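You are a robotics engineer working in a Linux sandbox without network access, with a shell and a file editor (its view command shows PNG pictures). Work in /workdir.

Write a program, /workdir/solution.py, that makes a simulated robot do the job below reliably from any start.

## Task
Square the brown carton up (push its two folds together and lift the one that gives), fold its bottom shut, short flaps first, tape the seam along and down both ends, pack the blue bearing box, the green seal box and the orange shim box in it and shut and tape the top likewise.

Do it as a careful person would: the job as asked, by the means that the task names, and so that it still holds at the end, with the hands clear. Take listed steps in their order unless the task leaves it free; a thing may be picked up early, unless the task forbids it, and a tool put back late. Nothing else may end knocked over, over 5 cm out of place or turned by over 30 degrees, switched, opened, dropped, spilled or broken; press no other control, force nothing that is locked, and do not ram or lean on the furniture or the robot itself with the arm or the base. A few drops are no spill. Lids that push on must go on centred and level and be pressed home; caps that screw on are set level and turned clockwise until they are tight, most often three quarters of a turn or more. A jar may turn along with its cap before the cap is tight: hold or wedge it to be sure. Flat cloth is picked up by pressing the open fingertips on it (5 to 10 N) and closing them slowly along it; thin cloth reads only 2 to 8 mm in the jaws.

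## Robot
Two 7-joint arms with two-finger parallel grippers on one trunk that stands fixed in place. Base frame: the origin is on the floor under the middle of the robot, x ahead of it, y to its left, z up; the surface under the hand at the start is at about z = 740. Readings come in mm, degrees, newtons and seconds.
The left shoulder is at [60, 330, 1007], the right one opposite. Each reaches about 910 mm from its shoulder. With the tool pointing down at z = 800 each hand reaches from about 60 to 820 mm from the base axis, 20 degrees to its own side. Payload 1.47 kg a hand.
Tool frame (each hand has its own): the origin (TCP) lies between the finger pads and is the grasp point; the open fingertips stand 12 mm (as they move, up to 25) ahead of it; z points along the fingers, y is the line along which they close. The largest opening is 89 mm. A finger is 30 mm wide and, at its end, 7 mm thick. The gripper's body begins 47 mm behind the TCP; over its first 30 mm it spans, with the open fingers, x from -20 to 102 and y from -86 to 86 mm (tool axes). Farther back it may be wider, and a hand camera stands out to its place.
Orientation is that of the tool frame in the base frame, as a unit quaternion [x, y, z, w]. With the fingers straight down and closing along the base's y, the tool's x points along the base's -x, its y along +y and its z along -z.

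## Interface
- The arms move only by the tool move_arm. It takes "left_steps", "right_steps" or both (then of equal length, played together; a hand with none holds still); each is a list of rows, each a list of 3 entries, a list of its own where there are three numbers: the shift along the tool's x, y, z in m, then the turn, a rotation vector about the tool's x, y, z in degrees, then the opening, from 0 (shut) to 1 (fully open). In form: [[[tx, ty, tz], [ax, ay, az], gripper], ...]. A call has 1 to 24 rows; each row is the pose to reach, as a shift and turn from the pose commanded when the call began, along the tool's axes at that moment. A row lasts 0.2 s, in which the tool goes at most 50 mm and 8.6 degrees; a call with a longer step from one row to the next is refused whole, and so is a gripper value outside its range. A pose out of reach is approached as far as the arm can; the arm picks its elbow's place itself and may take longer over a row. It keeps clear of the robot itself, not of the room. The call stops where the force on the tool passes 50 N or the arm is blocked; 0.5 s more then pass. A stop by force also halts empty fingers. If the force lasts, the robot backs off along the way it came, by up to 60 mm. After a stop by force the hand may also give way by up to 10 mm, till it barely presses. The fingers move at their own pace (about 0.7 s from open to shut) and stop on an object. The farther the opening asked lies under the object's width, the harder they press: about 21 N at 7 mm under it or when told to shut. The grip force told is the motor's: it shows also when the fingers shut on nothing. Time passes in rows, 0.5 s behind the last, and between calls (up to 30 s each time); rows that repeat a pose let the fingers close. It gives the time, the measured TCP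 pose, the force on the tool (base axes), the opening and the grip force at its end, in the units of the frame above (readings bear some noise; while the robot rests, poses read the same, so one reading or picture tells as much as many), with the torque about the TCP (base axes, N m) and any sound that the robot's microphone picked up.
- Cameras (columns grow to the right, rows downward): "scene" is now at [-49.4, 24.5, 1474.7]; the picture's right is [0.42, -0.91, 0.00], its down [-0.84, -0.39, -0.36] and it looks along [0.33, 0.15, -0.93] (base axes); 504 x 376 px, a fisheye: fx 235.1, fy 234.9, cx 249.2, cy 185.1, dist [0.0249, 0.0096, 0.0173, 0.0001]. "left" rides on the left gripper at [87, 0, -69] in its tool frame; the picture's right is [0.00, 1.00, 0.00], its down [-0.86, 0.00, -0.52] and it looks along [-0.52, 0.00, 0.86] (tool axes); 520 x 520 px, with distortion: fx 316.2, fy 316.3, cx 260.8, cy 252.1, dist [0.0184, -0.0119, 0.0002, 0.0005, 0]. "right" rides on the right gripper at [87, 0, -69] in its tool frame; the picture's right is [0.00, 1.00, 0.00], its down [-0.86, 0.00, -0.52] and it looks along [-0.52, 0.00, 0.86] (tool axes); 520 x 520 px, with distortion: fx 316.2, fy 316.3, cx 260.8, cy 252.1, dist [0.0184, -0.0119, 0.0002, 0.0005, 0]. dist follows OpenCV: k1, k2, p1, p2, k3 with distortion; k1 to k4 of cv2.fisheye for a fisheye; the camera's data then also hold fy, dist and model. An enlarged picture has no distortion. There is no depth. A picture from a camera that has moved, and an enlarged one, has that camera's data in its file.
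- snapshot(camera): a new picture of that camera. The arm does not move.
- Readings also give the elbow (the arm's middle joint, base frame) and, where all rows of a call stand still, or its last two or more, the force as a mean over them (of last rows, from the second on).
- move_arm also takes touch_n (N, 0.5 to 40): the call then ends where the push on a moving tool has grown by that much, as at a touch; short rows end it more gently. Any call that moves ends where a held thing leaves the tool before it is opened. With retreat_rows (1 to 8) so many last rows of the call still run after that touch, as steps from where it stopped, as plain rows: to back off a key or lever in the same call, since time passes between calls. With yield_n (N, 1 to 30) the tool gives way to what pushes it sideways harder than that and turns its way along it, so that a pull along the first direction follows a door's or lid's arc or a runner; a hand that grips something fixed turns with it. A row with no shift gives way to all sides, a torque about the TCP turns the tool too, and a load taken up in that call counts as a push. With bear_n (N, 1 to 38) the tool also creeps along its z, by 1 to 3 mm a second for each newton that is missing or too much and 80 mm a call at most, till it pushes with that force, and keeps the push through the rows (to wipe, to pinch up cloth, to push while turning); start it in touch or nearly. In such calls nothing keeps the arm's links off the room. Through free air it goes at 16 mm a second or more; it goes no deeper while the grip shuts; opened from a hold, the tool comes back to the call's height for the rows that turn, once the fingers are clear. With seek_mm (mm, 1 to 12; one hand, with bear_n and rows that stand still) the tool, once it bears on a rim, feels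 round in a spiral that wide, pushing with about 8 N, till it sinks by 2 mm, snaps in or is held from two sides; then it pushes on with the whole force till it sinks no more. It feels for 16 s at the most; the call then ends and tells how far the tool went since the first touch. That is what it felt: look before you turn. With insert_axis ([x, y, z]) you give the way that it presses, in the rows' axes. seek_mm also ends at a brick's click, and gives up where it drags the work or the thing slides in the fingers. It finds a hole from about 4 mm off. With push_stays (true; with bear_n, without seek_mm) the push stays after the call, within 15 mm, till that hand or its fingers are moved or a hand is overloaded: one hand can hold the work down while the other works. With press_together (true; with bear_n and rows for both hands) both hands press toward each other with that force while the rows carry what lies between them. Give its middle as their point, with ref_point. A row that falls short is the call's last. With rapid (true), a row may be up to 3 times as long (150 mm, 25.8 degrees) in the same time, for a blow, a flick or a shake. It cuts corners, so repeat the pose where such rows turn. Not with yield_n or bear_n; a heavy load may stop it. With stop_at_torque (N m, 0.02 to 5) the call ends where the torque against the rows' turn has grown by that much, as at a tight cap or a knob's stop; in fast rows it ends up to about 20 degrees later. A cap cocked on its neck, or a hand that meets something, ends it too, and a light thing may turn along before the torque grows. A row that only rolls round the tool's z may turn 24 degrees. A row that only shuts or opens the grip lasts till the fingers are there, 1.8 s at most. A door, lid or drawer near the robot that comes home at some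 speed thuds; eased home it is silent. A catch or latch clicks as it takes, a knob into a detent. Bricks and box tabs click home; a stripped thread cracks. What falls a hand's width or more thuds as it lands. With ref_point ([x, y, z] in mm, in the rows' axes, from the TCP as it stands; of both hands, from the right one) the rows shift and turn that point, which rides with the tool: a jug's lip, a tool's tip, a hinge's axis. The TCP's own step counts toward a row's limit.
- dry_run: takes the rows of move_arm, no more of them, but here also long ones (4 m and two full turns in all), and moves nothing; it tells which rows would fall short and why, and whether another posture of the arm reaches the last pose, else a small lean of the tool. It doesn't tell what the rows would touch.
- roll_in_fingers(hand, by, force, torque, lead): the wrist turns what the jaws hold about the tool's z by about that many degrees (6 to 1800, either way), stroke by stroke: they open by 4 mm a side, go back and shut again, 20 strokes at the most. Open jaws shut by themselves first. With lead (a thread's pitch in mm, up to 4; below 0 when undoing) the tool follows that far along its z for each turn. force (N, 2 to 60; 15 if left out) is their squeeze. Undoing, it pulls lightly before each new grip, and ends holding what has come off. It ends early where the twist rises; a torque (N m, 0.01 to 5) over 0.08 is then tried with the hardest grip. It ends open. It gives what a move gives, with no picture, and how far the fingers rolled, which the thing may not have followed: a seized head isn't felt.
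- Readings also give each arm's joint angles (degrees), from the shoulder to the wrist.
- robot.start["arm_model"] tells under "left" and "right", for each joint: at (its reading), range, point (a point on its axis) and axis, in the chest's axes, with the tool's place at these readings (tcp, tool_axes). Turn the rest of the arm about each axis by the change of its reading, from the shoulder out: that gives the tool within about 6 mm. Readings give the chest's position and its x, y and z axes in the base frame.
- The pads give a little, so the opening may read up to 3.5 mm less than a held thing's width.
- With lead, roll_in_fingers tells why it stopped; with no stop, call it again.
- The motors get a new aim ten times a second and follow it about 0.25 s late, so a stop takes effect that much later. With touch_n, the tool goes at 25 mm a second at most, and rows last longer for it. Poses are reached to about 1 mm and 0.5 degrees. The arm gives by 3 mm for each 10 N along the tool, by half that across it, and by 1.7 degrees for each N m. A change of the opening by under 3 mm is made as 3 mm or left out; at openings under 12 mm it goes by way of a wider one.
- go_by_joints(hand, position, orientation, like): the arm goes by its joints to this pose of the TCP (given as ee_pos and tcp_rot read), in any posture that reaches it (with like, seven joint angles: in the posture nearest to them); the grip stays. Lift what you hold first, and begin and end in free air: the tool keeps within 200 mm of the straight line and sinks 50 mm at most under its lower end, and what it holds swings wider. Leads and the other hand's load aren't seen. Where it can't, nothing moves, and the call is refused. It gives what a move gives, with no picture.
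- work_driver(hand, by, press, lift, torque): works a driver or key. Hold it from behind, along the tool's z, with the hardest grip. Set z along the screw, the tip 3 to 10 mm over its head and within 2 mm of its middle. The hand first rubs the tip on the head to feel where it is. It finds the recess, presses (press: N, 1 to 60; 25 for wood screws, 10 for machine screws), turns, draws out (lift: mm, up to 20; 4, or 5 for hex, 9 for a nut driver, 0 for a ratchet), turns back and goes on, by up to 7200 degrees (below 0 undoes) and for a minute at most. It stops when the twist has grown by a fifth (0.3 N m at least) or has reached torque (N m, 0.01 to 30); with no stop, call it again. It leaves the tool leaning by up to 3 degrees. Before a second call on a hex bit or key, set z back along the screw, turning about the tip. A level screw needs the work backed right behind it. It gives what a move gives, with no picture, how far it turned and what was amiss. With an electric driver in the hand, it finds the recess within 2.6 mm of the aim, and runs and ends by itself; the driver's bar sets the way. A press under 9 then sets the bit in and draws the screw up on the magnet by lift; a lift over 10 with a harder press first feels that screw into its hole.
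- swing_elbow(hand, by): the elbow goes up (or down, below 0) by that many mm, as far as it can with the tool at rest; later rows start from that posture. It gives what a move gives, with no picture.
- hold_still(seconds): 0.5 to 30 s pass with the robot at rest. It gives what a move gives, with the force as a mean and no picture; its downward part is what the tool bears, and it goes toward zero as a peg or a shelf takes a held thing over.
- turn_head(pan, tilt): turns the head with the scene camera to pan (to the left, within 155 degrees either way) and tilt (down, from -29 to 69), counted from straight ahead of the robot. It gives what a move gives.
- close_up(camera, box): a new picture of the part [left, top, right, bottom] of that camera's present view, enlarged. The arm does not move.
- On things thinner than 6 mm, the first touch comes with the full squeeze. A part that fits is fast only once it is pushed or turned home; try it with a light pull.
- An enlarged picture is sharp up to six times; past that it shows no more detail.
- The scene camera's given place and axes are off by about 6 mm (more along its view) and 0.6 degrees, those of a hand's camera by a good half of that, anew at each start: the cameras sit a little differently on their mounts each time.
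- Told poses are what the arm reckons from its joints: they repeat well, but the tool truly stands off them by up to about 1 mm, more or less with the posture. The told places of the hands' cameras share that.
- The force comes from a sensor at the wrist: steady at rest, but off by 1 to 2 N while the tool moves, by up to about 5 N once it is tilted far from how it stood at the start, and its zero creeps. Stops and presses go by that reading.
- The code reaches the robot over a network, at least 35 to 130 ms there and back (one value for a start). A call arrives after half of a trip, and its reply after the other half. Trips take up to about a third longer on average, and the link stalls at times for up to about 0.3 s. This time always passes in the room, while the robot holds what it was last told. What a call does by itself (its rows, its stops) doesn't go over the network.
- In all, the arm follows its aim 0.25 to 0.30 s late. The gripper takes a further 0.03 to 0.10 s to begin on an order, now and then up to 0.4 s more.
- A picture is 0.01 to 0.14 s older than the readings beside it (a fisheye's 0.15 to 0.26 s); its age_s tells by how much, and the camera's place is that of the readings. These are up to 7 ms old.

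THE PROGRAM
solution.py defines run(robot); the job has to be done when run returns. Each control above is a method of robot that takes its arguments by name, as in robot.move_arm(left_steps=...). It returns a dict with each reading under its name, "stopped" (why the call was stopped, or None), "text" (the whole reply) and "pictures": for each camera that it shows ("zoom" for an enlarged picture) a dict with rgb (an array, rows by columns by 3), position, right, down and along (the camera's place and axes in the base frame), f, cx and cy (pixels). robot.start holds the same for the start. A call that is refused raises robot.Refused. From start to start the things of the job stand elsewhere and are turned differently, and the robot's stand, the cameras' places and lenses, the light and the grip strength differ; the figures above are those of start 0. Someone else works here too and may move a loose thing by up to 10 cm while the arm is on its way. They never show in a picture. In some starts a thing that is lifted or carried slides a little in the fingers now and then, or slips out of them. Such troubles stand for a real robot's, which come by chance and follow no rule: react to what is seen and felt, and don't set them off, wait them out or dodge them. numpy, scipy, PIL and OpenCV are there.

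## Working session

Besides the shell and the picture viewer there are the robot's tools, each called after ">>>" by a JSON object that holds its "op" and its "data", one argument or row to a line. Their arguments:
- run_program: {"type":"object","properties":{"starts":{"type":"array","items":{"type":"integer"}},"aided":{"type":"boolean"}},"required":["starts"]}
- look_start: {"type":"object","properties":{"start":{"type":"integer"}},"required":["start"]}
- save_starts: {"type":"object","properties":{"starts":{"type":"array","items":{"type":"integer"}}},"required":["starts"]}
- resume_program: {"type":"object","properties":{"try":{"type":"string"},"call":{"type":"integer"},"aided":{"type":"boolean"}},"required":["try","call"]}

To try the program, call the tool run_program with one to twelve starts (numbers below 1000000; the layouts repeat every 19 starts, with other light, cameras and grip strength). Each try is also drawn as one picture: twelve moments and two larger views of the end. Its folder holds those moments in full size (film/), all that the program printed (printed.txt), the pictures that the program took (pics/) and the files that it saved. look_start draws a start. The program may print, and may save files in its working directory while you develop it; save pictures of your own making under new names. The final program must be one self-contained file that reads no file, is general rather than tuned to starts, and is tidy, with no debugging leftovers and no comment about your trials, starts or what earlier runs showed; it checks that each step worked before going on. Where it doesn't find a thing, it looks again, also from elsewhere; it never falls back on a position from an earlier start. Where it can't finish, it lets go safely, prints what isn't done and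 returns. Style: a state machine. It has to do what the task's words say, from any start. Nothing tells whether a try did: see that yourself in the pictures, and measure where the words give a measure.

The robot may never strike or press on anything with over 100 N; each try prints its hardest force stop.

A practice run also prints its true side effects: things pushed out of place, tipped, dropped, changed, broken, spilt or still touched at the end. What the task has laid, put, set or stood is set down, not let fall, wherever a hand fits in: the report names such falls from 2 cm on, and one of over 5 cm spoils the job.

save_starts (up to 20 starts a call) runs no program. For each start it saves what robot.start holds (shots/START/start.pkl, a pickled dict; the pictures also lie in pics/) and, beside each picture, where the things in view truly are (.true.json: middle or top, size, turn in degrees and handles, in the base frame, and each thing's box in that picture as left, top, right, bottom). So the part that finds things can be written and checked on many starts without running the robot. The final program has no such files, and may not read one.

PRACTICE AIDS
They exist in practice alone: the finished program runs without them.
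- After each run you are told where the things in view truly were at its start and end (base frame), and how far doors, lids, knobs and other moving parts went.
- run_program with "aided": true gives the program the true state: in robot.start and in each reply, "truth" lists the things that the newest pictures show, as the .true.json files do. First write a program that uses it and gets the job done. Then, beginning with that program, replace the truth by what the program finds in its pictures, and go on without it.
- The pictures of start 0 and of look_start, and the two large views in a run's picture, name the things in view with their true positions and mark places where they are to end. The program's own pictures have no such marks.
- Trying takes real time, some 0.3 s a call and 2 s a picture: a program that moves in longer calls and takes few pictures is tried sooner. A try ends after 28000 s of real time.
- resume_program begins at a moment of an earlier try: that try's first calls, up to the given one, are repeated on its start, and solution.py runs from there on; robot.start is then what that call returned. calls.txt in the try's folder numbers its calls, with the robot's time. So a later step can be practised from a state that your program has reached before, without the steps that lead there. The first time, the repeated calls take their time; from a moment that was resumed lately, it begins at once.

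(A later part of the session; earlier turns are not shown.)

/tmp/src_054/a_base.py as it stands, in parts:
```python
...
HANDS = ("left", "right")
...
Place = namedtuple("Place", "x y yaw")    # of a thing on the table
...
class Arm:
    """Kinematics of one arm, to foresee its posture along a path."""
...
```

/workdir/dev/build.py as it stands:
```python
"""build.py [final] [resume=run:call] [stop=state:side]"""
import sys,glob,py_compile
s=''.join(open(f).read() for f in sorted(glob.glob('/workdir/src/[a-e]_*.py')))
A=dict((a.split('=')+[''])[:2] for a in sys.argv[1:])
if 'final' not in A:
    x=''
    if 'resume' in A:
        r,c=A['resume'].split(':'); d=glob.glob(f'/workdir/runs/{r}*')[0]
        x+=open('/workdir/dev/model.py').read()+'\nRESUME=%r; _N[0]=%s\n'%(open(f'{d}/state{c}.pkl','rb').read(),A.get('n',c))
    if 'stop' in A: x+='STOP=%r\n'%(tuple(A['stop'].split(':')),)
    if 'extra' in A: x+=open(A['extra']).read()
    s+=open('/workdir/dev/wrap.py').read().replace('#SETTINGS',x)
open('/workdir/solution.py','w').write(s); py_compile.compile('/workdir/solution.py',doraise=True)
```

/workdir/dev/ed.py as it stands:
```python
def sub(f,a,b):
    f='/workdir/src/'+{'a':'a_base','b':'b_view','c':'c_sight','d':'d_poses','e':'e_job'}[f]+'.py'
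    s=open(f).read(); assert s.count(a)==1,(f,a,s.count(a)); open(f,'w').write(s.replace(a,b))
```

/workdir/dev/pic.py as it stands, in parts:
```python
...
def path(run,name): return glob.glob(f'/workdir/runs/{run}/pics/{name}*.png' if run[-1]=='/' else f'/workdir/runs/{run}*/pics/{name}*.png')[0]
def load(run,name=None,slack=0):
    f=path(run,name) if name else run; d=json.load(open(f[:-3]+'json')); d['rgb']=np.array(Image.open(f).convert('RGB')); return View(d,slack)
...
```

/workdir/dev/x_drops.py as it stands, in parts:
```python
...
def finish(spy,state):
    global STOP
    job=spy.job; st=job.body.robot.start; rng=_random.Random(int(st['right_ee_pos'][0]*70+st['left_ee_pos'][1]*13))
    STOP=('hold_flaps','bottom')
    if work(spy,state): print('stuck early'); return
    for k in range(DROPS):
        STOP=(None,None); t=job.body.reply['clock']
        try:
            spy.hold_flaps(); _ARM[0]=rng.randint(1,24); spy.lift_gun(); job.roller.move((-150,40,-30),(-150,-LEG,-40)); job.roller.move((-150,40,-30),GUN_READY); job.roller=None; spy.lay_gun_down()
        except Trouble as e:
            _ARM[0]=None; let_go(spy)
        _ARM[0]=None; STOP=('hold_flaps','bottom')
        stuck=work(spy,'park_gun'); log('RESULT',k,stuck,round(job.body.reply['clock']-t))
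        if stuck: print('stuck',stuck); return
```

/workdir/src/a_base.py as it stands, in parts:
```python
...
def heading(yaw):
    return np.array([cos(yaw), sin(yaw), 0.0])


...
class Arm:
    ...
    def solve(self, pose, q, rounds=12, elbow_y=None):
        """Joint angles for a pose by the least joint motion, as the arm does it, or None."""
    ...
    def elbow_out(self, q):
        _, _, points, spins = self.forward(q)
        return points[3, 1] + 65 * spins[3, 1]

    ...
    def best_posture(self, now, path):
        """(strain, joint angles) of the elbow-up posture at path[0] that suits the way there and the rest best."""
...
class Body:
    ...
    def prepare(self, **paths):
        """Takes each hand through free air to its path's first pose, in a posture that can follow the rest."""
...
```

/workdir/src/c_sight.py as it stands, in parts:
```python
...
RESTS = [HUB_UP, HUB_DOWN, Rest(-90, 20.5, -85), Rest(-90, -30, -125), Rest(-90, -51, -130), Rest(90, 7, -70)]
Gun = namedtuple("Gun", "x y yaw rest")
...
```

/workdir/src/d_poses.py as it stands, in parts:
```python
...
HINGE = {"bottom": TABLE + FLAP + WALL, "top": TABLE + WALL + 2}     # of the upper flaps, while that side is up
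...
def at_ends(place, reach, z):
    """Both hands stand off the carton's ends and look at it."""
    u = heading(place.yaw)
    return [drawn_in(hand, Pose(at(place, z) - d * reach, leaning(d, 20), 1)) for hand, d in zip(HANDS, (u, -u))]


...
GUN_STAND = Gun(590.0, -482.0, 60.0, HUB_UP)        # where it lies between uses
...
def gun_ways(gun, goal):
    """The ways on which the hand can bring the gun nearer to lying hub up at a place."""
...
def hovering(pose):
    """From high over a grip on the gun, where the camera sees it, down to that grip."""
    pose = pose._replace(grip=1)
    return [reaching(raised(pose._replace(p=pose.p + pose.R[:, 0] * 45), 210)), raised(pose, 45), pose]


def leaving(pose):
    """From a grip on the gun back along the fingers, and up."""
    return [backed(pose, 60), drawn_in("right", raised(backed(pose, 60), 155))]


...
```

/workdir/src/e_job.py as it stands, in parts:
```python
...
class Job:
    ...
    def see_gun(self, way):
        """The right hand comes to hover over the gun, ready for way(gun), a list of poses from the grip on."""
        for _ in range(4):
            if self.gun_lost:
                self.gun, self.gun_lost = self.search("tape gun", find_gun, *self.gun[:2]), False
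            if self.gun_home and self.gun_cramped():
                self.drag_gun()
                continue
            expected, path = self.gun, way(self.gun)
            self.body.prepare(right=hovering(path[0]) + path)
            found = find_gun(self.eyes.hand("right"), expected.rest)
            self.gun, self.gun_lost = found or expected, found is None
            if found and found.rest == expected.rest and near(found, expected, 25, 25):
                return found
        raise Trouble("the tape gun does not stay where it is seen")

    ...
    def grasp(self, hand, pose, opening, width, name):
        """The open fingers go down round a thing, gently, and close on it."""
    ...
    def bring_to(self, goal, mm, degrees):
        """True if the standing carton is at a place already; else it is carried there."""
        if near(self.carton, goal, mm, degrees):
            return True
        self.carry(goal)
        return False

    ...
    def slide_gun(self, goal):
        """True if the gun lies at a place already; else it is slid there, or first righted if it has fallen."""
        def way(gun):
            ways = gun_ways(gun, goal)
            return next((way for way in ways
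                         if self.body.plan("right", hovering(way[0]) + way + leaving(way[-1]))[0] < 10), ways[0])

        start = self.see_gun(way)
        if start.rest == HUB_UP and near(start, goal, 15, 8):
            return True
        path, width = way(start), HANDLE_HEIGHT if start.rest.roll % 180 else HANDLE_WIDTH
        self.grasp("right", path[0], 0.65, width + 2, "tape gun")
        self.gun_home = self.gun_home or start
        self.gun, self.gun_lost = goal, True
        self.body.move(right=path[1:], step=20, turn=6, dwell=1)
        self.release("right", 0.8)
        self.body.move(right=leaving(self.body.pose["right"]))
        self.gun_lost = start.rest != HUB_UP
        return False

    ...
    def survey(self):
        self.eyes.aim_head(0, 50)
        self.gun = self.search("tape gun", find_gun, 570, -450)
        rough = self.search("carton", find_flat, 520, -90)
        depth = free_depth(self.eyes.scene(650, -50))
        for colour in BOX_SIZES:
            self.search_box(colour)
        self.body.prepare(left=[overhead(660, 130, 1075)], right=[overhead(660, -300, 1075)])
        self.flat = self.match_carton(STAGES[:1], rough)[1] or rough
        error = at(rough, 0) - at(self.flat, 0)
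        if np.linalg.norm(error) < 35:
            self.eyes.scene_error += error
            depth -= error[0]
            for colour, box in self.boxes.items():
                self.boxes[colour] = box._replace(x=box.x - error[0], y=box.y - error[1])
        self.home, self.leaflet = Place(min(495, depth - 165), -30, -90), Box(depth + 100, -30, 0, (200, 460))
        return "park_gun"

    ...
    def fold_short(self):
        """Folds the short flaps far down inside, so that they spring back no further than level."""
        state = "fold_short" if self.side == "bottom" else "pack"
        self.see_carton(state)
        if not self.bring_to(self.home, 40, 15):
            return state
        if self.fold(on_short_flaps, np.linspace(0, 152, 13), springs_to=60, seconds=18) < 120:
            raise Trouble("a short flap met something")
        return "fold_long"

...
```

```bash
cd /workdir; cat > /tmp/p2.py <<'E'
exec(open('/workdir/dev/pic.py').read())
st=pickle.load(open('/workdir/shots/0/start.pkl','rb'))
arms={h:Arm(st,h) for h in HANDS}; q0={'left':np.array([8,-4,2,117,22,64,95.]),'right':np.array([20,0,-15,115,20,68,84.])}
for side in('bottom','top'):
  z=HINGE[side]
  for name,poses,angles in(('long',on_long_flaps,np.linspace(0,94,11)),('short',on_short_flaps,np.linspace(0,152,13))):
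    o=[]
    for x in(440,495,515,535):
      for y,yaw in((-30,-90),(-5,-82),(-55,-82),(-5,-98),(-55,-98)):
        place=Place(x,y,yaw); close,u=poses(place,z,0,20),heading(yaw)
        come=[[p._replace(p=p.p-d*130) for p,d in zip(close,(u,-u))],close]
        pairs=[at_ends(place,213,z+100)]+come+[poses(place,z,a) for a in angles]
        s=[min(999,round(min(999,arms[h].best_posture(q0[h],[p[i] for p in pairs])[0]))) for i,h in enumerate(HANDS)]
        if max(s)>3: o.append((x,y,yaw,s))
    print(side,name,o)
E
time python3 /tmp/p2.py
```

```text
bottom long [(495, -55, -98, [999, 0]), (515, -30, -90, [66, 0]), (515, -55, -82, [47, 0]), (515, -5, -98, [74, 0]), (515, -55, -98, [999, 0]), (535, -30, -90, [999, 2]), (535, -5, -82, [23, 0]), (535, -55, -82, [999, 0]), (535, -5, -98, [999, 0]), (535, -55, -98, [999, 0])]
bottom short []
top long [(515, -55, -98, [84, 0]), (535, -30, -90, [24, 0]), (535, -55, -82, [13, 0]), (535, -5, -98, [26, 0]), (535, -55, -98, [999, 0])]
top short []
real	0m10.746s
user	0m10.840s
sys	0m0.064s
```

```bash
cd /workdir; for d in runs/05[23]_start*; do awk '/STATE/{s=$3; sd=$4} /STATE square/{f=1} s=="fold_long" && / see /{printf "%s:%s ", substr(sd,1,1), $6} s=="align" && / see /{h=$3} END{print " home", h}' $d/log.txt; done
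```

```text
b:(494,-32,-89) t:(502,-37,-89)  home (495,-105,-90)
b:(496,-26,-89) t:(496,-30,-89)  home (495,-105,-90)
b:(474,-27,-89) t:(475,-31,-90)  home (472,-105,-90)
b:(493,-21,-89) t:(494,-25,-90)  home (495,-105,-90)
b:(494,-27,-89) t:(496,-32,-90)  home (495,-105,-90)
b:(496,-32,-90) t:(499,-33,-90)  home (495,-105,-90)
b:(497,-31,-88) t:(498,-33,-91)  home (495,-105,-90)
b:(495,-26,-90) t:(497,-30,-91)  home (495,-105,-90)
b:(498,-28,-89) t:(498,-30,-90)  home (495,-105,-90)
b:(496,-27,-90) t:(498,-31,-90)  home (495,-105,-90)
b:(496,-27,-90) t:(497,-32,-91)  home (495,-105,-90)
b:(493,-27,-89)  home (495,-105,-90)
b:(496,-29,-90) t:(497,-31,-90)  home (495,-105,-90)
b:(495,-24,-90) t:(497,-29,-90)  home (495,-105,-90)
b:(494,-28,-89)  home (495,-105,-90)
b:(496,-25,-89) t:(499,-30,-90)  home (495,-105,-90)
b:(496,-27,-90)  home (495,-105,-90)
b:(495,-24,-88) t:(497,-27,-89)  home (495,-105,-90)
b:(495,-28,-89) t:(497,-31,-90)  home (495,-105,-90)
b:(496,-28,-90)  home (495,-105,-90)
```

```bash
cd /workdir; cat > /tmp/p2.py <<'E'
exec(open('/workdir/dev/pic.py').read())
for k in (0,5,9):
  st=pickle.load(open(f'/workdir/shots/{k}/start.pkl','rb'))
  arms={h:Arm(st,h) for h in HANDS}; q0={'left':np.array([8,-4,2,117,22,64,95.]),'right':np.array([20,0,-15,115,20,68,84.])}
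  z=HINGE['bottom']; poses,angles=on_long_flaps,np.linspace(0,94,11); o=[]
  for x,y in((495,-30),(507,-30),(503,-39),(495,-42)):
      for yaw in(-85,-90,-95):
        place=Place(x,y,yaw); close,u=poses(place,z,0,20),heading(yaw)
        come=[[p._replace(p=p.p-d*130) for p,d in zip(close,(u,-u))],close]
        pairs=[at_ends(place,213,z+100)]+come+[poses(place,z,a) for a in angles]
        s,q=arms['left'].best_posture(q0['left'],[p[0] for p in pairs])
        o.append((x,y,yaw,min(999,round(min(999,s)))))
  print(o)
place=Place(495,-30,-90)
q=arms['left'].best_posture(q0['left'],[poses(place,z,0,20)[0]])[1]
for a in angles[::2]:
    P=poses(place,z,a)[0]; q=arms['left'].solve(P,q,40); print(a,P.p.round(),P.R[:,2].round(2),q.round(),round(arms['left'].elbow_out(q)))
E
time python3 /tmp/p2.py
```

```text
[(495, -30, -85, 0), (495, -30, -90, 0), (495, -30, -95, 17), (507, -30, -85, 0), (507, -30, -90, 26), (507, -30, -95, 90), (503, -39, -85, 0), (503, -39, -90, 30), (503, -39, -95, 999), (495, -42, -85, 0), (495, -42, -90, 8), (495, -42, -95, 46)]
[(495, -30, -85, 0), (495, -30, -90, 0), (495, -30, -95, 18), (507, -30, -85, 0), (507, -30, -90, 27), (507, -30, -95, 999), (503, -39, -85, 0), (503, -39, -90, 31), (503, -39, -95, 999), (495, -42, -85, 0), (495, -42, -90, 9), (495, -42, -95, 47)]
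[(495, -30, -85, 0), (495, -30, -90, 0), (495, -30, -95, 18), (507, -30, -85, 0), (507, -30, -90, 27), (507, -30, -95, 999), (503, -39, -85, 0), (503, -39, -90, 31), (503, -39, -95, 999), (495, -42, -85, 0), (495, -42, -90, 9), (495, -42, -95, 47)]
0.0 [ 588.  -24. 1002.] [-0.1  -0.1  -0.99] [28. 37.  5. 59.  5. 86. 76.] 278
18.8 [568. -22. 995.] [-0.15 -0.15 -0.98] [26. 33.  6. 67.  9. 83. 75.] 291
37.6 [552. -21. 983.] [-0.2  -0.2  -0.96] [24. 30.  7. 74. 13. 80. 73.] 301
56.400000000000006 [537. -20. 967.] [-0.26 -0.26 -0.93] [22. 29.  8. 79. 17. 78. 71.] 308
75.2 [528. -20. 953.] [-0.26 -0.26 -0.93] [22. 28.  9. 84. 18. 75. 70.] 311
94.0 [522. -20. 938.] [-0.26 -0.26 -0.93] [22. 27.  9. 87. 18. 73. 69.] 311
real	0m4.090s
user	0m4.223s
sys	0m0.064s
```

```bash
cd /workdir; cat > /tmp/e1.py <<'E'
exec(open('dev/ed.py').read())
sub('e','Place(min(495, depth - 165), -30, -90)','Place(min(488, depth - 165), -30, -90)')
sub('e','''        if not self.bring_to(self.home, 40, 15):
            return "fold_long"
''','''        if not self.bring_to(self.home, 14, 4):
            return "fold_long"
''')
E
python3 /tmp/e1.py; cat > /tmp/chk2.py <<'E'
exec(open('/workdir/dev/pic.py').read())
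st=pickle.load(open('/workdir/shots/0/start.pkl','rb'))
arm=Arm(st,'right'); q0=np.array([-11,-18,0,105,0,93,-11.])
for rest in RESTS[2:]:
  for x,y in((655,-391),(517,-513),(620,-266)):
    o=[]
    for yaw in range(-180,180,40):
        g=Gun(x,y,yaw,rest); r=None
        for i,w in enumerate(gun_ways(g,GUN_STAND)):
            if arm.best_posture(q0,hovering(w[0])+w+leaving(w[-1]))[0]<10: r=i; break
        o.append(r)
    print(rest,x,y,o)
E
time python3 /tmp/chk2.py
```

```text
Rest(roll=-90, pitch=20.5, grip=-85) 655 -391 [0, 0, 0, 0, 0, 0, 6, 8, 4]
Rest(roll=-90, pitch=20.5, grip=-85) 517 -513 [0, 0, 0, 0, 0, 0, 6, 8, 4]
Rest(roll=-90, pitch=20.5, grip=-85) 620 -266 [0, 0, 0, 0, 0, 0, 6, 8, 4]
Rest(roll=-90, pitch=-30, grip=-125) 655 -391 [0, 0, 0, 0, 0, 2, 6, 13, 4]
Rest(roll=-90, pitch=-30, grip=-125) 517 -513 [0, 0, 0, 0, 0, 2, 6, 13, 4]
Rest(roll=-90, pitch=-30, grip=-125) 620 -266 [0, 0, 0, 0, 0, 2, 6, 13, 4]
Rest(roll=-90, pitch=-51, grip=-130) 655 -391 [0, 0, 0, 0, 0, 2, 10, 13, 8]
Rest(roll=-90, pitch=-51, grip=-130) 517 -513 [0, 0, 0, 0, 0, 2, 10, 13, 8]
Rest(roll=-90, pitch=-51, grip=-130) 620 -266 [0, 0, 0, 0, 0, 2, 10, 13, 8]
Rest(roll=90, pitch=7, grip=-70) 655 -391 [0, 6, 8, 0, 0, 0, 0, 0, 0]
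Rest(roll=90, pitch=7, grip=-70) 517 -513 [0, 6, 8, 0, 0, 0, 0, 0, 0]
Rest(roll=90, pitch=7, grip=-70) 620 -266 [0, 6, 8, 0, 0, 0, 0, 0, 0]
real	0m54.073s
user	0m54.214s
sys	0m0.052s
```

```bash
cd /workdir; cat > /tmp/e1.py <<'E'
exec(open('dev/ed.py').read())
sub('e','''        self.grasp("right", path[0], 0.65, width + 2, "tape gun")
''','''        self.body.prepare(right=hovering(path[0]) + path)
        self.grasp("right", path[0], 0.65, width + 2, "tape gun")
''')
E
python3 /tmp/e1.py; sed -i 's/_ARM\[0\]=rng.randint(1,24)/_ARM[0]=rng.randint(1,20)/; s/\*70+st/*71+st/' dev/x_drops.py; python3 dev/build.py extra=dev/x_drops.py
```

```text
(no output)
```

>>> {"op": "run_program", "data": {
  "starts": [0,1,3,4,9,10,12,15,6,17],
  "aided": true
}}

```text
start 0: the program ran to its end; ended at 1770 s after 732 calls; force stops 0; side effects: none; picture: runs/055_start0/film.png
truly, at the start (base frame, mm): brown carton middle [600.0, -51.0, 742.0], turned -120.0 degrees; blue bearing box middle [419.0, 307.0, 758.0], turned -114.0 degrees; brown carton inside top [564.0, -30.0, 818.0], turned -120.0 degrees; green seal box middle [444.0, 88.0, 750.0], turned 119.0 degrees; orange shim box middle [585.0, 159.0, 752.0], turned -59.0 degrees; brown carton back top flap middle [600.0, -224.0, 751.0], turned to 0.0 degrees (shut 90.0, open 0.0); brown carton back wall middle [526.0, -181.0, 751.0], turned to 178.0 degrees (shut 90.0, open 0.0); brown carton front top flap middle [675.0, -94.0, 742.0], turned to 0.0 degrees (shut 90.0, open 0.0); brown carton back bottom flap middle [451.0, -137.0, 751.0], turned to 0.0 degrees (shut 90.0, open 0.0); brown carton left top flap middle [689.0, -61.0, 748.0], turned to 0.0 degrees (shut 90.0, open 0.0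); red tape gun middle [505.0, -498.0, 769.0], turned 15.0 degrees; brown carton left wall middle [618.0, -20.0, 748.0], turned to 2.0 degrees (shut 90.0, open 0.0); brown carton front bottom flap middle [526.0, -8.0, 742.0], turned to 0.0 degrees (shut 90.0, open 0.0); brown carton left bottom flap middle [546.0, 21.0, 748.0], turned to 0.0 degrees (shut 90.0, open 0.0); carton leaflet middle [903.0, -39.0, 873.0], turned -87.0 degrees
truly, at the end (base frame, mm): brown carton middle [416.0, -52.0, 864.0], turned -58.0 degrees; blue bearing box middle [419.0, 307.0, 758.0], turned -114.0 degrees; brown carton inside top [481.0, -11.0, 906.0], turned -58.0 degrees; green seal box middle [539.0, 330.0, 750.0], turned 1.0 degrees; orange shim box middle [562.0, 240.0, 752.0], turned -180.0 degrees; brown carton left bottom flap middle [442.0, 48.0, 907.0], turned to 91.7 degrees (shut 90.0, open 0.0); red tape gun middle [729.0, -315.0, 769.0], turned 123.0 degrees; brown carton left wall middle [422.0, 81.0, 864.0], turned to 88.0 degrees (shut 90.0, open 0.0); brown carton back bottom flap middle [522.0, 9.0, 935.0], turned to 53.3 degrees (shut 90.0, open 0.0); brown carton front bottom flap middle [441.0, -36.0, 935.0], turned to 53.3 degrees (shut 90.0, open 0.0); brown carton right wall middle [542.0, -108.0, 864.0], turned to 88.0 degrees (shut 90.0, open 0.0); brown carton back wall middle [548.0, 25.0, 864.0], turned to 92.0 degrees (shut 90.0, open 0.0); brown carton right bottom flap middle [522.0, -75.0, 908.0], turned to 90.4 degrees (shut 90.0, open 0.0); brown carton left top flap middle [422.0, 81.0, 782.0], turned to -0.0 degrees (shut 90.0, open 0.0); brown carton right top flap middle [541.0, -108.0, 782.0], turned to 0.0 degrees (shut 90.0, open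 0.0); brown carton back top flap middle [548.0, 25.0, 778.0], turned to 0.8 degrees (shut 90.0, open 0.0)
truly, parts that move: brown carton back top flap turns from 90 (shut) to 0 (open) degrees: 0 at the start, 0 to 1.3 on the way, 0.8 at the end; brown carton back wall turns from 90 (shut) to 0 (open) degrees: 178 at the start, 45.2 to 178 on the way, 92 at the end; brown carton front top flap turns from 90 (shut) to 0 (open) degrees: 0 at the start, 0 to 1.3 on the way, 1.2 at the end; brown carton back bottom flap turns from 90 (shut) to 0 (open) degrees: 0 at the start, 0 to 90.4 on the way, 53.3 at the end; brown carton left top flap turns from 90 (shut) to 0 (open) degrees: 0 at the start, 0 to 0 on the way, -0 at the end; brown carton left wall turns from 90 (shut) to 0 (open) degrees: 2 at the start, 2 to 134.8 on the way, 88 at the end; brown carton front bottom flap turns from 90 (shut) to 0 (open) degrees: 0 at the start, 0 to 90.4 on the way, 53.3 at the end; brown carton left bottom flap turns from 90 (shut) to 0 (open) degrees: 0 at the start, 0 to 151.7 on the way, 91.7 at the end
park_gun: the tape gun does not stay where it is seen
park_gun: the tape gun does not stay where it is seen
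park_gun: the tape gun does not stay where it is seen
park_gun: the tape gun does not stay where it is seen
park_gun: the tape gun does not stay where it is seen
park_gun: the tape gun does not stay where it is seen
park_gun: the tape gun does not stay where it is seen
stuck park_gun

start 1: the program ran to its end; ended at 1125 s after 527 calls; force stops 0; side effects: none; picture: runs/055_start1/film.png
truly, at the start (base frame, mm): brown carton middle [505.0, 18.0, 742.0], turned -107.0 degrees; blue bearing box middle [410.0, 292.0, 758.0], turned 84.0 degrees; brown carton inside top [465.0, 31.0, 818.0], turned -107.0 degrees; green seal box middle [500.0, 332.0, 750.0], turned -115.0 degrees; orange shim box middle [577.0, 206.0, 752.0], turned 119.0 degrees; brown carton back bottom flap middle [379.0, -100.0, 751.0], turned to 0.0 degrees (shut 90.0, open 0.0); brown carton back wall middle [462.0, -125.0, 751.0], turned to 178.0 degrees (shut 90.0, open 0.0); brown carton front bottom flap middle [423.0, 43.0, 742.0], turned to 0.0 degrees (shut 90.0, open 0.0); brown carton back top flap middle [544.0, -150.0, 751.0], turned to 0.0 degrees (shut 90.0, open 0.0); brown carton left bottom flap middle [436.0, 76.0, 748.0], turned to 0.0 degrees (shut 90.0, open 0.0); brown carton left wall middle [515.0, 52.0, 748.0], turned to 2.0 degrees (shut 90.0, open 0.0); brown carton front top flap middle [588.0, -7.0, 742.0], turned to 0.0 degrees (shut 90.0, open 0.0); brown carton left top flap middle [594.0, 28.0, 748.0], turned to 0.0 degrees (shut 90.0, open 0.0); red tape gun middle [583.0, -304.0, 769.0], turned 20.0 degrees
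truly, at the end (base frame, mm): brown carton middle [421.0, -67.0, 864.0], turned -60.0 degrees; blue bearing box middle [410.0, 292.0, 758.0], turned 84.0 degrees; brown carton inside top [488.0, -28.0, 906.0], turned -60.0 degrees; green seal box middle [500.0, 332.0, 750.0], turned -115.0 degrees; orange shim box middle [577.0, 206.0, 752.0], turned 119.0 degrees; brown carton right bottom flap middle [525.0, -92.0, 908.0], turned to 90.0 degrees (shut 90.0, open 0.0); brown carton left bottom flap middle [451.0, 35.0, 907.0], turned to 92.1 degrees (shut 90.0, open 0.0); brown carton right wall middle [544.0, -125.0, 864.0], turned to 89.5 degrees (shut 90.0, open 0.0); brown carton left wall middle [432.0, 68.0, 864.0], turned to 89.5 degrees (shut 90.0, open 0.0); brown carton back bottom flap middle [528.0, -6.0, 935.0], turned to 53.2 degrees (shut 90.0, open 0.0); brown carton front bottom flap middle [448.0, -51.0, 935.0], turned to 53.3 degrees (shut 90.0, open 0.0); brown carton right top flap middle [544.0, -125.0, 782.0], turned to 0.1 degrees (shut 90.0, open 0.0); brown carton left top flap middle [432.0, 68.0, 782.0], turned to -0.0 degrees (shut 90.0, open 0.0); brown carton back wall middle [555.0, 10.0, 864.0], turned to 90.5 degrees (shut 90.0, open 0.0); brown carton back top flap middle [554.0, 9.0, 778.0], turned to 0.7 degrees (shut 90.0, open 0.0); brown carton front top flap middle [422.0, -67.0, 778.0], turned to 0.9 degrees (shut 90.0, open 0.0)
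truly, parts that move: brown carton back bottom flap turns from 90 (shut) to 0 (open) degrees: 0 at the start, 0 to 90.3 on the way, 53.2 at the end; brown carton back wall turns from 90 (shut) to 0 (open) degrees: 178 at the start, 45.6 to 178 on the way, 90.5 at the end; brown carton front bottom flap turns from 90 (shut) to 0 (open) degrees: 0 at the start, 0 to 90.4 on the way, 53.3 at the end; brown carton back top flap turns from 90 (shut) to 0 (open) degrees: 0 at the start, 0 to 1.3 on the way, 0.7 at the end; brown carton left bottom flap turns from 90 (shut) to 0 (open) degrees: 0 at the start, 0 to 152.3 on the way, 92.1 at the end; brown carton left wall turns from 90 (shut) to 0 (open) degrees: 2 at the start, 2 to 134.4 on the way, 89.5 at the end; brown carton front top flap turns from 90 (shut) to 0 (open) degrees: 0 at the start, 0 to 1.3 on the way, 0.9 at the end; brown carton left top flap turns from 90 (shut) to 0 (open) degrees: 0 at the start, 0 to 0 on the way, -0 at the end
park_gun: the tape gun does not stay where it is seen

start 3: the program ran to its end; ended at 1071 s after 510 calls; force stops 0; side effects: ws dish was pushed out of place; picture: runs/055_start3/film.png
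truly, at the start (base frame, mm): brown carton middle [564.0, 4.0, 742.0], turned -98.0 degrees; blue bearing box middle [443.0, 229.0, 758.0], turned -41.0 degrees; brown carton inside top [523.0, 10.0, 818.0], turned -98.0 degrees; green seal box middle [569.0, 328.0, 750.0], turned -156.0 degrees; orange shim box middle [713.0, 203.0, 752.0], turned -141.0 degrees; brown carton back bottom flap middle [459.0, -133.0, 751.0], turned to 0.0 degrees (shut 90.0, open 0.0); brown carton back wall middle [545.0, -144.0, 751.0], turned to 178.0 degrees (shut 90.0, open 0.0); brown carton front bottom flap middle [479.0, 16.0, 742.0], turned to 0.0 degrees (shut 90.0, open 0.0); brown carton left bottom flap middle [487.0, 50.0, 748.0], turned to 0.0 degrees (shut 90.0, open 0.0); brown carton left wall middle [569.0, 39.0, 748.0], turned to 2.0 degrees (shut 90.0, open 0.0); brown carton back top flap middle [630.0, -156.0, 751.0], turned to 0.0 degrees (shut 90.0, open 0.0); brown carton front top flap middle [650.0, -7.0, 742.0], turned to 0.0 degrees (shut 90.0, open 0.0); brown carton left top flap middle [651.0, 28.0, 748.0], turned to 0.0 degrees (shut 90.0, open 0.0); red tape gun middle [512.0, -388.0, 769.0], turned 34.0 degrees
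truly, at the end (base frame, mm): brown carton middle [421.0, -67.0, 864.0], turned -59.0 degrees; blue bearing box middle [443.0, 229.0, 758.0], turned -41.0 degrees; brown carton inside top [487.0, -28.0, 906.0], turned -59.0 degrees; green seal box middle [569.0, 328.0, 750.0], turned -156.0 degrees; orange shim box middle [713.0, 203.0, 752.0], turned -141.0 degrees; brown carton right bottom flap middle [526.0, -92.0, 908.0], turned to 90.8 degrees (shut 90.0, open 0.0); brown carton left bottom flap middle [450.0, 34.0, 907.0], turned to 91.2 degrees (shut 90.0, open 0.0); brown carton right wall middle [545.0, -125.0, 864.0], turned to 89.3 degrees (shut 90.0, open 0.0); brown carton left wall middle [431.0, 67.0, 864.0], turned to 89.3 degrees (shut 90.0, open 0.0); brown carton back bottom flap middle [528.0, -6.0, 935.0], turned to 53.3 degrees (shut 90.0, open 0.0); brown carton front bottom flap middle [448.0, -52.0, 935.0], turned to 53.3 degrees (shut 90.0, open 0.0); brown carton right top flap middle [545.0, -125.0, 782.0], turned to 0.3 degrees (shut 90.0, open 0.0); brown carton left top flap middle [431.0, 67.0, 782.0], turned to -0.0 degrees (shut 90.0, open 0.0); brown carton back wall middle [554.0, 10.0, 864.0], turned to 90.7 degrees (shut 90.0, open 0.0); brown carton front top flap middle [422.0, -67.0, 778.0], turned to 0.9 degrees (shut 90.0, open 0.0); brown carton back top flap middle [554.0, 10.0, 778.0], turned to 0.8 degrees (shut 90.0, open 0.0)
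truly, parts that move: brown carton back bottom flap turns from 90 (shut) to 0 (open) degrees: 0 at the start, 0 to 90.4 on the way, 53.3 at the end; brown carton back wall turns from 90 (shut) to 0 (open) degrees: 178 at the start, 45.6 to 178 on the way, 90.7 at the end; brown carton front bottom flap turns from 90 (shut) to 0 (open) degrees: 0 at the start, 0 to 90.4 on the way, 53.3 at the end; brown carton left bottom flap turns from 90 (shut) to 0 (open) degrees: 0 at the start, 0 to 151 on the way, 91.2 at the end; brown carton left wall turns from 90 (shut) to 0 (open) degrees: 2 at the start, 2 to 134.4 on the way, 89.3 at the end; brown carton back top flap turns from 90 (shut) to 0 (open) degrees: 0 at the start, 0 to 1.5 on the way, 0.8 at the end; brown carton front top flap turns from 90 (shut) to 0 (open) degrees: 0 at the start, 0 to 1.2 on the way, 0.9 at the end; brown carton left top flap turns from 90 (shut) to 0 (open) degrees: 0 at the start, 0 to 0 on the way, -0 at the end

start 4: the program ran to its end; ended at 1347 s after 614 calls; force stops 0; side effects: ws dish was pushed out of place; picture: runs/055_start4/film.png
truly, at the start (base frame, mm): brown carton middle [544.0, 38.0, 742.0], turned -91.0 degrees; blue bearing box middle [386.0, 246.0, 758.0], turned -25.0 degrees; brown carton inside top [502.0, 39.0, 818.0], turned -91.0 degrees; green seal box middle [575.0, 293.0, 750.0], turned 99.0 degrees; orange shim box middle [679.0, 225.0, 752.0], turned -179.0 degrees; brown carton back bottom flap middle [454.0, -110.0, 751.0], turned to 0.0 degrees (shut 90.0, open 0.0); brown carton back wall middle [541.0, -112.0, 751.0], turned to 178.0 degrees (shut 90.0, open 0.0); brown carton front bottom flap middle [458.0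, 40.0, 742.0], turned to 0.0 degrees (shut 90.0, open 0.0); brown carton left bottom flap middle [462.0, 75.0, 748.0], turned to 0.0 degrees (shut 90.0, open 0.0); brown carton left wall middle [545.0, 73.0, 748.0], turned to 2.0 degrees (shut 90.0, open 0.0); brown carton back top flap middle [627.0, -114.0, 751.0], turned to 0.0 degrees (shut 90.0, open 0.0); brown carton front top flap middle [630.0, 36.0, 742.0], turned to 0.0 degrees (shut 90.0, open 0.0); brown carton left top flap middle [627.0, 71.0, 748.0], turned to 0.0 degrees (shut 90.0, open 0.0); red tape gun middle [542.0, -341.0, 769.0], turned 6.0 degrees
truly, at the end (base frame, mm): brown carton middle [422.0, -67.0, 864.0], turned -59.0 degrees; blue bearing box middle [386.0, 246.0, 758.0], turned -25.0 degrees; brown carton inside top [488.0, -28.0, 906.0], turned -59.0 degrees; green seal box middle [575.0, 293.0, 750.0], turned 99.0 degrees; orange shim box middle [679.0, 225.0, 752.0], turned -179.0 degrees; brown carton left bottom flap middle [451.0, 35.0, 908.0], turned to 90.0 degrees (shut 90.0, open 0.0); brown carton right bottom flap middle [526.0, -91.0, 908.0], turned to 90.2 degrees (shut 90.0, open 0.0); brown carton left wall middle [432.0, 68.0, 864.0], turned to 89.4 degrees (shut 90.0, open 0.0); brown carton right wall middle [546.0, -124.0, 864.0], turned to 89.4 degrees (shut 90.0, open 0.0); brown carton back bottom flap middle [529.0, -5.0, 935.0], turned to 53.1 degrees (shut 90.0, open 0.0); brown carton front bottom flap middle [448.0, -51.0, 935.0], turned to 53.2 degrees (shut 90.0, open 0.0); brown carton left top flap middle [432.0, 68.0, 782.0], turned to -0.0 degrees (shut 90.0, open 0.0); brown carton right top flap middle [545.0, -124.0, 782.0], turned to 0.0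 degrees (shut 90.0, open 0.0); brown carton back wall middle [555.0, 11.0, 864.0], turned to 90.6 degrees (shut 90.0, open 0.0); brown carton back top flap middle [554.0, 10.0, 778.0], turned to 1.0 degrees (shut 90.0, open 0.0); brown carton front top flap middle [422.0, -67.0, 778.0], turned to -0.1 degrees (shut 90.0, open 0.0)
truly, parts that move: brown carton back bottom flap turns from 90 (shut) to 0 (open) degrees: 0 at the start, 0 to 90.2 on the way, 53.1 at the end; brown carton back wall turns from 90 (shut) to 0 (open) degrees: 178 at the start, 45 to 178 on the way, 90.6 at the end; brown carton front bottom flap turns from 90 (shut) to 0 (open) degrees: 0 at the start, 0 to 90.3 on the way, 53.2 at the end; brown carton left bottom flap turns from 90 (shut) to 0 (open) degrees: 0 at the start, 0 to 148.6 on the way, 90 at the end; brown carton left wall turns from 90 (shut) to 0 (open) degrees: 2 at the start, 2 to 135 on the way, 89.4 at the end; brown carton back top flap turns from 90 (shut) to 0 (open) degrees: 0 at the start, 0 to 1.2 on the way, 1 at the end; brown carton front top flap turns from 90 (shut) to 0 (open) degrees: 0 at the start, -0.4 to 1.1 on the way, -0.1 at the end; brown carton left top flap turns from 90 (shut) to 0 (open) degrees: 0 at the start, 0 to 0 on the way, -0 at the end
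park_gun: the fingers did not close on the tape gun
park_gun: the fingers did not close on the tape gun
park_gun: the fingers did not close on the tape gun
park_gun: the fingers did not close on the tape gun
park_gun: what the right hand held has slipped out
park_gun: the tape gun does not stay where it is seen
park_gun: what the right hand held has slipped out

start 9: the program ran to its end; ended at 1005 s after 386 calls; force stops 0; side effects: none; picture: runs/055_start9/film.png
truly, at the start (base frame, mm): brown carton middle [456.0, -63.0, 742.0], turned -10.0 degrees; blue bearing box middle [387.0, 248.0, 758.0], turned -105.0 degrees; brown carton inside top [449.0, -104.0, 818.0], turned -10.0 degrees; green seal box middle [553.0, 281.0, 750.0], turned 39.0 degrees; orange shim box middle [668.0, 219.0, 752.0], turned 30.0 degrees; brown carton left bottom flap middle [407.0, -138.0, 748.0], turned to 0.0 degrees (shut 90.0, open 0.0); brown carton front bottom flap middle [441.0, -148.0, 742.0], turned to 0.0 degrees (shut 90.0, open 0.0); brown carton left wall middle [421.0, -57.0, 748.0], turned to 2.0 degrees (shut 90.0, open 0.0); brown carton back bottom flap middle [589.0, -173.0, 751.0], turned to 0.0 degrees (shut 90.0, open 0.0); brown carton back wall middle [604.0, -88.0, 751.0], turned to 178.0 degrees (shut 90.0, open 0.0); brown carton left top flap middle [435.0, 24.0, 748.0], turned to 0.0 degrees (shut 90.0, open 0.0); brown carton front top flap middle [470.0, 22.0, 742.0], turned to 0.0 degrees (shut 90.0, open 0.0); brown carton back top flap middle [618.0, -3.0, 751.0], turned to 0.0 degrees (shut 90.0, open 0.0); red tape gun middle [571.0, -485.0, 769.0], turned -1.0 degrees
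truly, at the end (base frame, mm): brown carton middle [415.0, -54.0, 864.0], turned -58.0 degrees; blue bearing box middle [387.0, 248.0, 758.0], turned -105.0 degrees; brown carton inside top [480.0, -13.0, 906.0], turned -58.0 degrees; green seal box middle [553.0, 281.0, 750.0], turned 39.0 degrees; orange shim box middle [668.0, 219.0, 752.0], turned 30.0 degrees; brown carton left bottom flap middle [441.0, 47.0, 907.0], turned to 91.3 degrees (shut 90.0, open 0.0); red tape gun middle [750.0, -341.0, 769.0], turned 142.0 degrees; brown carton left wall middle [422.0, 80.0, 864.0], turned to 88.2 degrees (shut 90.0, open 0.0); brown carton back bottom flap middle [521.0, 8.0, 935.0], turned to 53.1 degrees (shut 90.0, open 0.0); brown carton front bottom flap middle [441.0, -38.0, 935.0], turned to 53.3 degrees (shut 90.0, open 0.0); brown carton back wall middle [547.0, 24.0, 864.0], turned to 91.8 degrees (shut 90.0, open 0.0); brown carton right wall middle [540.0, -110.0, 864.0], turned to 88.2 degrees (shut 90.0, open 0.0); brown carton left top flap middle [422.0, 80.0, 782.0], turned to 0.3 degrees (shut 90.0, open 0.0); brown carton right bottom flap middle [521.0, -77.0, 907.0], turned to 91.2 degrees (shut 90.0, open 0.0); brown carton right top flap middle [540.0, -110.0, 782.0], turned to -0.0 degrees (shut 90.0, open 0.0); brown carton back top flap middle [547.0, 24.0, 778.0], turned to 0.5 degrees (shut 90.0, open 0.0)
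truly, parts that move: brown carton left bottom flap turns from 90 (shut) to 0 (open) degrees: 0 at the start, 0 to 150.6 on the way, 91.3 at the end; brown carton front bottom flap turns from 90 (shut) to 0 (open) degrees: 0 at the start, 0 to 90.4 on the way, 53.3 at the end; brown carton left wall turns from 90 (shut) to 0 (open) degrees: 2 at the start, 2 to 135 on the way, 88.2 at the end; brown carton back bottom flap turns from 90 (shut) to 0 (open) degrees: 0 at the start, 0 to 90 on the way, 53.1 at the end; brown carton back wall turns from 90 (shut) to 0 (open) degrees: 178 at the start, 45 to 178 on the way, 91.8 at the end; brown carton left top flap turns from 90 (shut) to 0 (open) degrees: 0 at the start, 0 to 0.4 on the way, 0.3 at the end; brown carton front top flap turns from 90 (shut) to 0 (open) degrees: 0 at the start, 0 to 0.9 on the way, 0.9 at the end; brown carton back top flap turns from 90 (shut) to 0 (open) degrees: 0 at the start, 0 to 0.7 on the way, 0.5 at the end
park_gun: the tape gun does not stay where it is seen
park_gun: the tape gun does not stay where it is seen
park_gun: the tape gun does not stay where it is seen
park_gun: the tape gun does not stay where it is seen
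park_gun: the tape gun does not stay where it is seen
park_gun: the tape gun does not stay where it is seen
park_gun: the tape gun does not stay where it is seen
stuck park_gun

start 10: the program ran to its end; ended at 960 s after 486 calls; force stops 0; side effects: none; picture: runs/055_start10/film.png
truly, at the start (base frame, mm): blue bearing box middle [468.0, 260.0, 758.0], turned -16.0 degrees; brown carton inside top [625.0, 14.0, 818.0], turned -175.0 degrees; green seal box middle [560.0, 262.0, 750.0], turned -2.0 degrees; orange shim box middle [446.0, 172.0, 752.0], turned -180.0 degrees; brown carton back top flap middle [487.0, -127.0, 751.0], turned to 0.0 degrees (shut 90.0, open 0.0); brown carton right top flap middle [452.0, -126.0, 744.0], turned to -0.0 degrees (shut 90.0, open 0.0); brown carton back wall middle [480.0, -41.0, 751.0], turned to 178.0 degrees (shut 90.0, open 0.0); brown carton right wall middle [444.0, -44.0, 744.0], turned to 2.0 degrees (shut 90.0, open 0.0); brown carton right bottom flap middle [438.0, 39.0, 744.0], turned to -0.0 degrees (shut 90.0, open 0.0); brown carton back bottom flap middle [472.0, 45.0, 751.0], turned to 0.0 degrees (shut 90.0, open 0.0); brown carton front top flap middle [636.0, -114.0, 742.0], turned to 0.0 degrees (shut 90.0, open 0.0); brown carton left top flap middle [671.0, -107.0, 748.0], turned to 0.0 degrees (shut 90.0, open 0.0); brown carton left wall middle [664.0, -25.0, 748.0], turned to 2.0 degrees (shut 90.0, open 0.0); brown carton front bottom flap middle [622.0, 58.0, 742.0], turned to 0.0 degrees (shut 90.0, open 0.0); brown carton left bottom flap middle [657.0, 57.0, 748.0], turned to 0.0 degrees (shut 90.0, open 0.0); red tape gun middle [564.0, -451.0, 769.0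], turned 10.0 degrees
truly, at the end (base frame, mm): brown carton middle [421.0, -68.0, 864.0], turned -59.0 degrees; blue bearing box middle [468.0, 260.0, 758.0], turned -16.0 degrees; brown carton inside top [487.0, -28.0, 906.0], turned -59.0 degrees; green seal box middle [560.0, 262.0, 750.0], turned -2.0 degrees; orange shim box middle [531.0, 351.0, 752.0], turned 180.0 degrees; brown carton left bottom flap middle [449.0, 34.0, 907.0], turned to 91.6 degrees (shut 90.0, open 0.0); brown carton right bottom flap middle [525.0, -92.0, 908.0], turned to 91.0 degrees (shut 90.0, open 0.0); brown carton left wall middle [430.0, 67.0, 864.0], turned to 89.5 degrees (shut 90.0, open 0.0); brown carton right wall middle [544.0, -125.0, 864.0], turned to 89.5 degrees (shut 90.0, open 0.0); brown carton back bottom flap middle [527.0, -6.0, 935.0], turned to 53.3 degrees (shut 90.0, open 0.0); brown carton front bottom flap middle [447.0, -52.0, 935.0], turned to 53.3 degrees (shut 90.0, open 0.0); brown carton left top flap middle [430.0, 67.0, 782.0], turned to -0.0 degrees (shut 90.0, open 0.0); brown carton right top flap middle [544.0, -124.0, 782.0], turned to 1.2 degrees (shut 90.0, open 0.0); brown carton back wall middle [553.0, 10.0, 864.0], turned to 90.5 degrees (shut 90.0, open 0.0); brown carton back top flap middle [553.0, 9.0, 778.0], turned to 1.1 degrees (shut 90.0, open 0.0); brown carton front top flap middle [421.0, -67.0, 778.0], turned to 0.5 degrees (shut 90.0, open 0.0)
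truly, parts that move: brown carton back top flap turns from 90 (shut) to 0 (open) degrees: 0 at the start, 0 to 1.6 on the way, 1.1 at the end; brown carton right top flap turns from 90 (shut) to 0 (open) degrees: -0 at the start, -0.2 to 1.4 on the way, 1.2 at the end; brown carton back wall turns from 90 (shut) to 0 (open) degrees: 178 at the start, 45.9 to 178 on the way, 90.5 at the end; brown carton right wall turns from 90 (shut) to 0 (open) degrees: 2 at the start, 2 to 134.1 on the way, 89.5 at the end; brown carton right bottom flap turns from 90 (shut) to 0 (open) degrees: -0 at the start, -0.2 to 150.9 on the way, 91 at the end; brown carton back bottom flap turns from 90 (shut) to 0 (open) degrees: 0 at the start, 0 to 90.4 on the way, 53.3 at the end; brown carton front top flap turns from 90 (shut) to 0 (open) degrees: 0 at the start, 0 to 1.3 on the way, 0.5 at the end; brown carton left top flap turns from 90 (shut) to 0 (open) degrees: 0 at the start, 0 to 0 on the way, -0 at the end

start 12: the program ran to its end; ended at 1525 s after 629 calls; force stops 0; side effects: none; picture: runs/055_start12/film.png
truly, at the start (base frame, mm): brown carton middle [534.0, -51.0, 742.0], turned -95.0 degrees; blue bearing box middle [511.0, 130.0, 758.0], turned 89.0 degrees; brown carton inside top [492.0, -48.0, 818.0], turned -95.0 degrees; green seal box middle [433.0, 217.0, 750.0], turned 10.0 degrees; orange shim box middle [718.0, 233.0, 752.0], turned 6.0 degrees; brown carton back bottom flap middle [435.0, -193.0, 751.0], turned to 0.0 degrees (shut 90.0, open 0.0); brown carton back wall middle [521.0, -201.0, 751.0], turned to 178.0 degrees (shut 90.0, open 0.0); brown carton front bottom flap middle [448.0, -44.0, 742.0], turned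 to 0.0 degrees (shut 90.0, open 0.0); brown carton left bottom flap middle [455.0, -9.0, 748.0], turned to 0.0 degrees (shut 90.0, open 0.0); brown carton back top flap middle [607.0, -208.0, 751.0], turned to 0.0 degrees (shut 90.0, open 0.0); brown carton left wall middle [537.0, -17.0, 748.0], turned to 2.0 degrees (shut 90.0, open 0.0); brown carton front top flap middle [620.0, -59.0, 742.0], turned to 0.0 degrees (shut 90.0, open 0.0); brown carton left top flap middle [620.0, -24.0, 748.0], turned to 0.0 degrees (shut 90.0, open 0.0); red tape gun middle [617.0, -420.0, 769.0], turned -11.0 degrees
truly, at the end (base frame, mm): brown carton middle [415.0, -53.0, 864.0], turned -58.0 degrees; blue bearing box middle [560.0, 241.0, 758.0], turned 90.0 degrees; brown carton inside top [480.0, -12.0, 906.0], turned -58.0 degrees; green seal box middle [433.0, 217.0, 750.0], turned 10.0 degrees; orange shim box middle [718.0, 233.0, 752.0], turned 6.0 degrees; brown carton left bottom flap middle [442.0, 48.0, 908.0], turned to 90.7 degrees (shut 90.0, open 0.0); red tape gun middle [786.0, -319.0, 769.0], turned 120.0 degrees; brown carton left wall middle [422.0, 81.0, 864.0], turned to 88.0 degrees (shut 90.0, open 0.0); brown carton back bottom flap middle [522.0, 8.0, 935.0], turned to 53.3 degrees (shut 90.0, open 0.0); brown carton front bottom flap middle [441.0, -37.0, 935.0], turned to 53.3 degrees (shut 90.0, open 0.0); brown carton right wall middle [541.0, -109.0, 864.0], turned to 88.0 degrees (shut 90.0, open 0.0); brown carton back wall middle [548.0, 25.0, 864.0], turned to 92.0 degrees (shut 90.0, open 0.0); brown carton right bottom flap middle [522.0, -76.0, 908.0], turned to 90.4 degrees (shut 90.0, open 0.0); brown carton left top flap middle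 [422.0, 81.0, 782.0], turned to -0.0 degrees (shut 90.0, open 0.0); brown carton right top flap middle [541.0, -109.0, 782.0], turned to -0.6 degrees (shut 90.0, open 0.0); brown carton back top flap middle [548.0, 25.0, 778.0], turned to 0.4 degrees (shut 90.0, open 0.0)
truly, parts that move: brown carton back bottom flap turns from 90 (shut) to 0 (open) degrees: 0 at the start, 0 to 90.3 on the way, 53.3 at the end; brown carton back wall turns from 90 (shut) to 0 (open) degrees: 178 at the start, 45.7 to 178 on the way, 92 at the end; brown carton front bottom flap turns from 90 (shut) to 0 (open) degrees: 0 at the start, 0 to 90.4 on the way, 53.3 at the end; brown carton left bottom flap turns from 90 (shut) to 0 (open) degrees: 0 at the start, 0 to 150.2 on the way, 90.7 at the end; brown carton back top flap turns from 90 (shut) to 0 (open) degrees: 0 at the start, 0 to 1.3 on the way, 0.4 at the end; brown carton left wall turns from 90 (shut) to 0 (open) degrees: 2 at the start, 2 to 134.3 on the way, 88 at the end; brown carton front top flap turns from 90 (shut) to 0 (open) degrees: 0 at the start, 0 to 1.4 on the way, 1.4 at the end; brown carton left top flap turns from 90 (shut) to 0 (open) degrees: 0 at the start, 0 to 0 on the way, -0 at the end
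park_gun: the tape gun does not stay where it is seen
park_gun: the tape gun does not stay where it is seen
park_gun: the tape gun does not stay where it is seen
park_gun: the tape gun does not stay where it is seen
park_gun: the tape gun does not stay where it is seen
park_gun: the tape gun does not stay where it is seen
park_gun: the tape gun does not stay where it is seen
stuck park_gun

start 15: the program ran to its end; ended at 1110 s after 530 calls; force stops 1, the hardest at 50 N; side effects: none; picture: runs/055_start15/film.png
truly, at the start (base frame, mm): brown carton middle [377.0, -39.0, 742.0], turned -58.0 degrees; blue bearing box middle [345.0, 159.0, 758.0], turned -159.0 degrees; brown carton inside top [341.0, -61.0, 818.0], turned -58.0 degrees; green seal box middle [335.0, 287.0, 750.0], turned -83.0 degrees; orange shim box middle [518.0, 276.0, 752.0], turned -87.0 degrees; brown carton left wall middle [358.0, -9.0, 748.0], turned to 2.0 degrees (shut 90.0, open 0.0); brown carton left bottom flap middle [289.0, -53.0, 748.0], turned to 0.0 degrees (shut 90.0, open 0.0); brown carton front bottom flap middle [304.0, -85.0, 742.0], turned to 0.0 degrees (shut 90.0, open 0.0); brown carton back wall middle [456.0, -166.0, 751.0], turned to 178.0 degrees (shut 90.0, open 0.0); brown carton left top flap middle [428.0, 34.0, 748.0], turned to 0.0 degrees (shut 90.0, open 0.0); brown carton back bottom flap middle [383.0, -212.0, 751.0], turned to 0.0 degrees (shut 90.0, open 0.0); brown carton front top flap middle [450.0, 6.0, 742.0], turned to 0.0 degrees (shut 90.0, open 0.0); brown carton back top flap middle [530.0, -121.0, 751.0], turned to 0.0 degrees (shut 90.0, open 0.0); carton leaflet middle [725.0, -113.0, 873.0], turned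 -90.0 degrees
truly, at the end (base frame, mm): brown carton middle [405.0, -66.0, 864.0], turned -59.0 degrees; blue bearing box middle [610.0, 231.0, 758.0], turned -179.0 degrees; brown carton inside top [471.0, -27.0, 906.0], turned -59.0 degrees; green seal box middle [335.0, 287.0, 750.0], turned -83.0 degrees; orange shim box middle [518.0, 276.0, 752.0], turned -87.0 degrees; brown carton right bottom flap middle [510.0, -91.0, 907.0], turned to 91.6 degrees (shut 90.0, open 0.0); brown carton left bottom flap middle [434.0, 35.0, 908.0], turned to 91.0 degrees (shut 90.0, open 0.0); brown carton right wall middle [529.0, -124.0, 864.0], turned to 89.4 degrees (shut 90.0, open 0.0); brown carton left wall middle [415.0, 68.0, 864.0], turned to 89.4 degrees (shut 90.0, open 0.0); brown carton back bottom flap middle [512.0, -5.0, 935.0], turned to 53.3 degrees (shut 90.0, open 0.0); brown carton front bottom flap middle [432.0, -51.0, 935.0], turned to 53.3 degrees (shut 90.0, open 0.0); brown carton right top flap middle [528.0, -124.0, 782.0], turned to 1.4 degrees (shut 90.0, open 0.0); brown carton left top flap middle [415.0, 68.0, 782.0], turned to 0.2 degrees (shut 90.0, open 0.0); brown carton back wall middle [538.0, 10.0, 864.0], turned to 90.6 degrees (shut 90.0, open 0.0); brown carton back top flap middle [538.0, 10.0, 778.0], turned to 0.8 degrees (shut 90.0, open 0.0); brown carton front top flap middle [406.0, -66.0, 778.0], turned to 0.9 degrees (shut 90.0, open 0.0)
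truly, parts that move: brown carton left wall turns from 90 (shut) to 0 (open) degrees: 2 at the start, 2 to 134.4 on the way, 89.4 at the end; brown carton left bottom flap turns from 90 (shut) to 0 (open) degrees: 0 at the start, 0 to 150.7 on the way, 91 at the end; brown carton front bottom flap turns from 90 (shut) to 0 (open) degrees: 0 at the start, 0 to 90.4 on the way, 53.3 at the end; brown carton back wall turns from 90 (shut) to 0 (open) degrees: 178 at the start, 45.6 to 178 on the way, 90.6 at the end; brown carton left top flap turns from 90 (shut) to 0 (open) degrees: 0 at the start, 0 to 0.2 on the way, 0.2 at the end; brown carton back bottom flap turns from 90 (shut) to 0 (open) degrees: 0 at the start, 0 to 90.4 on the way, 53.3 at the end; brown carton front top flap turns from 90 (shut) to 0 (open) degrees: 0 at the start, 0 to 1.4 on the way, 0.9 at the end; brown carton back top flap turns from 90 (shut) to 0 (open) degrees: 0 at the start, 0 to 1.6 on the way, 0.8 at the end
park_gun: what the right hand held has slipped out
park_gun: stopped in row 20 (right hand): the force on the tool passed its limit at 50 N (the readings are from after the stop); the commanded pose is now the measured one

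start 6: the program ran to its end; ended at 1018 s after 494 calls; force stops 0; side effects: none; picture: runs/055_start6/film.png
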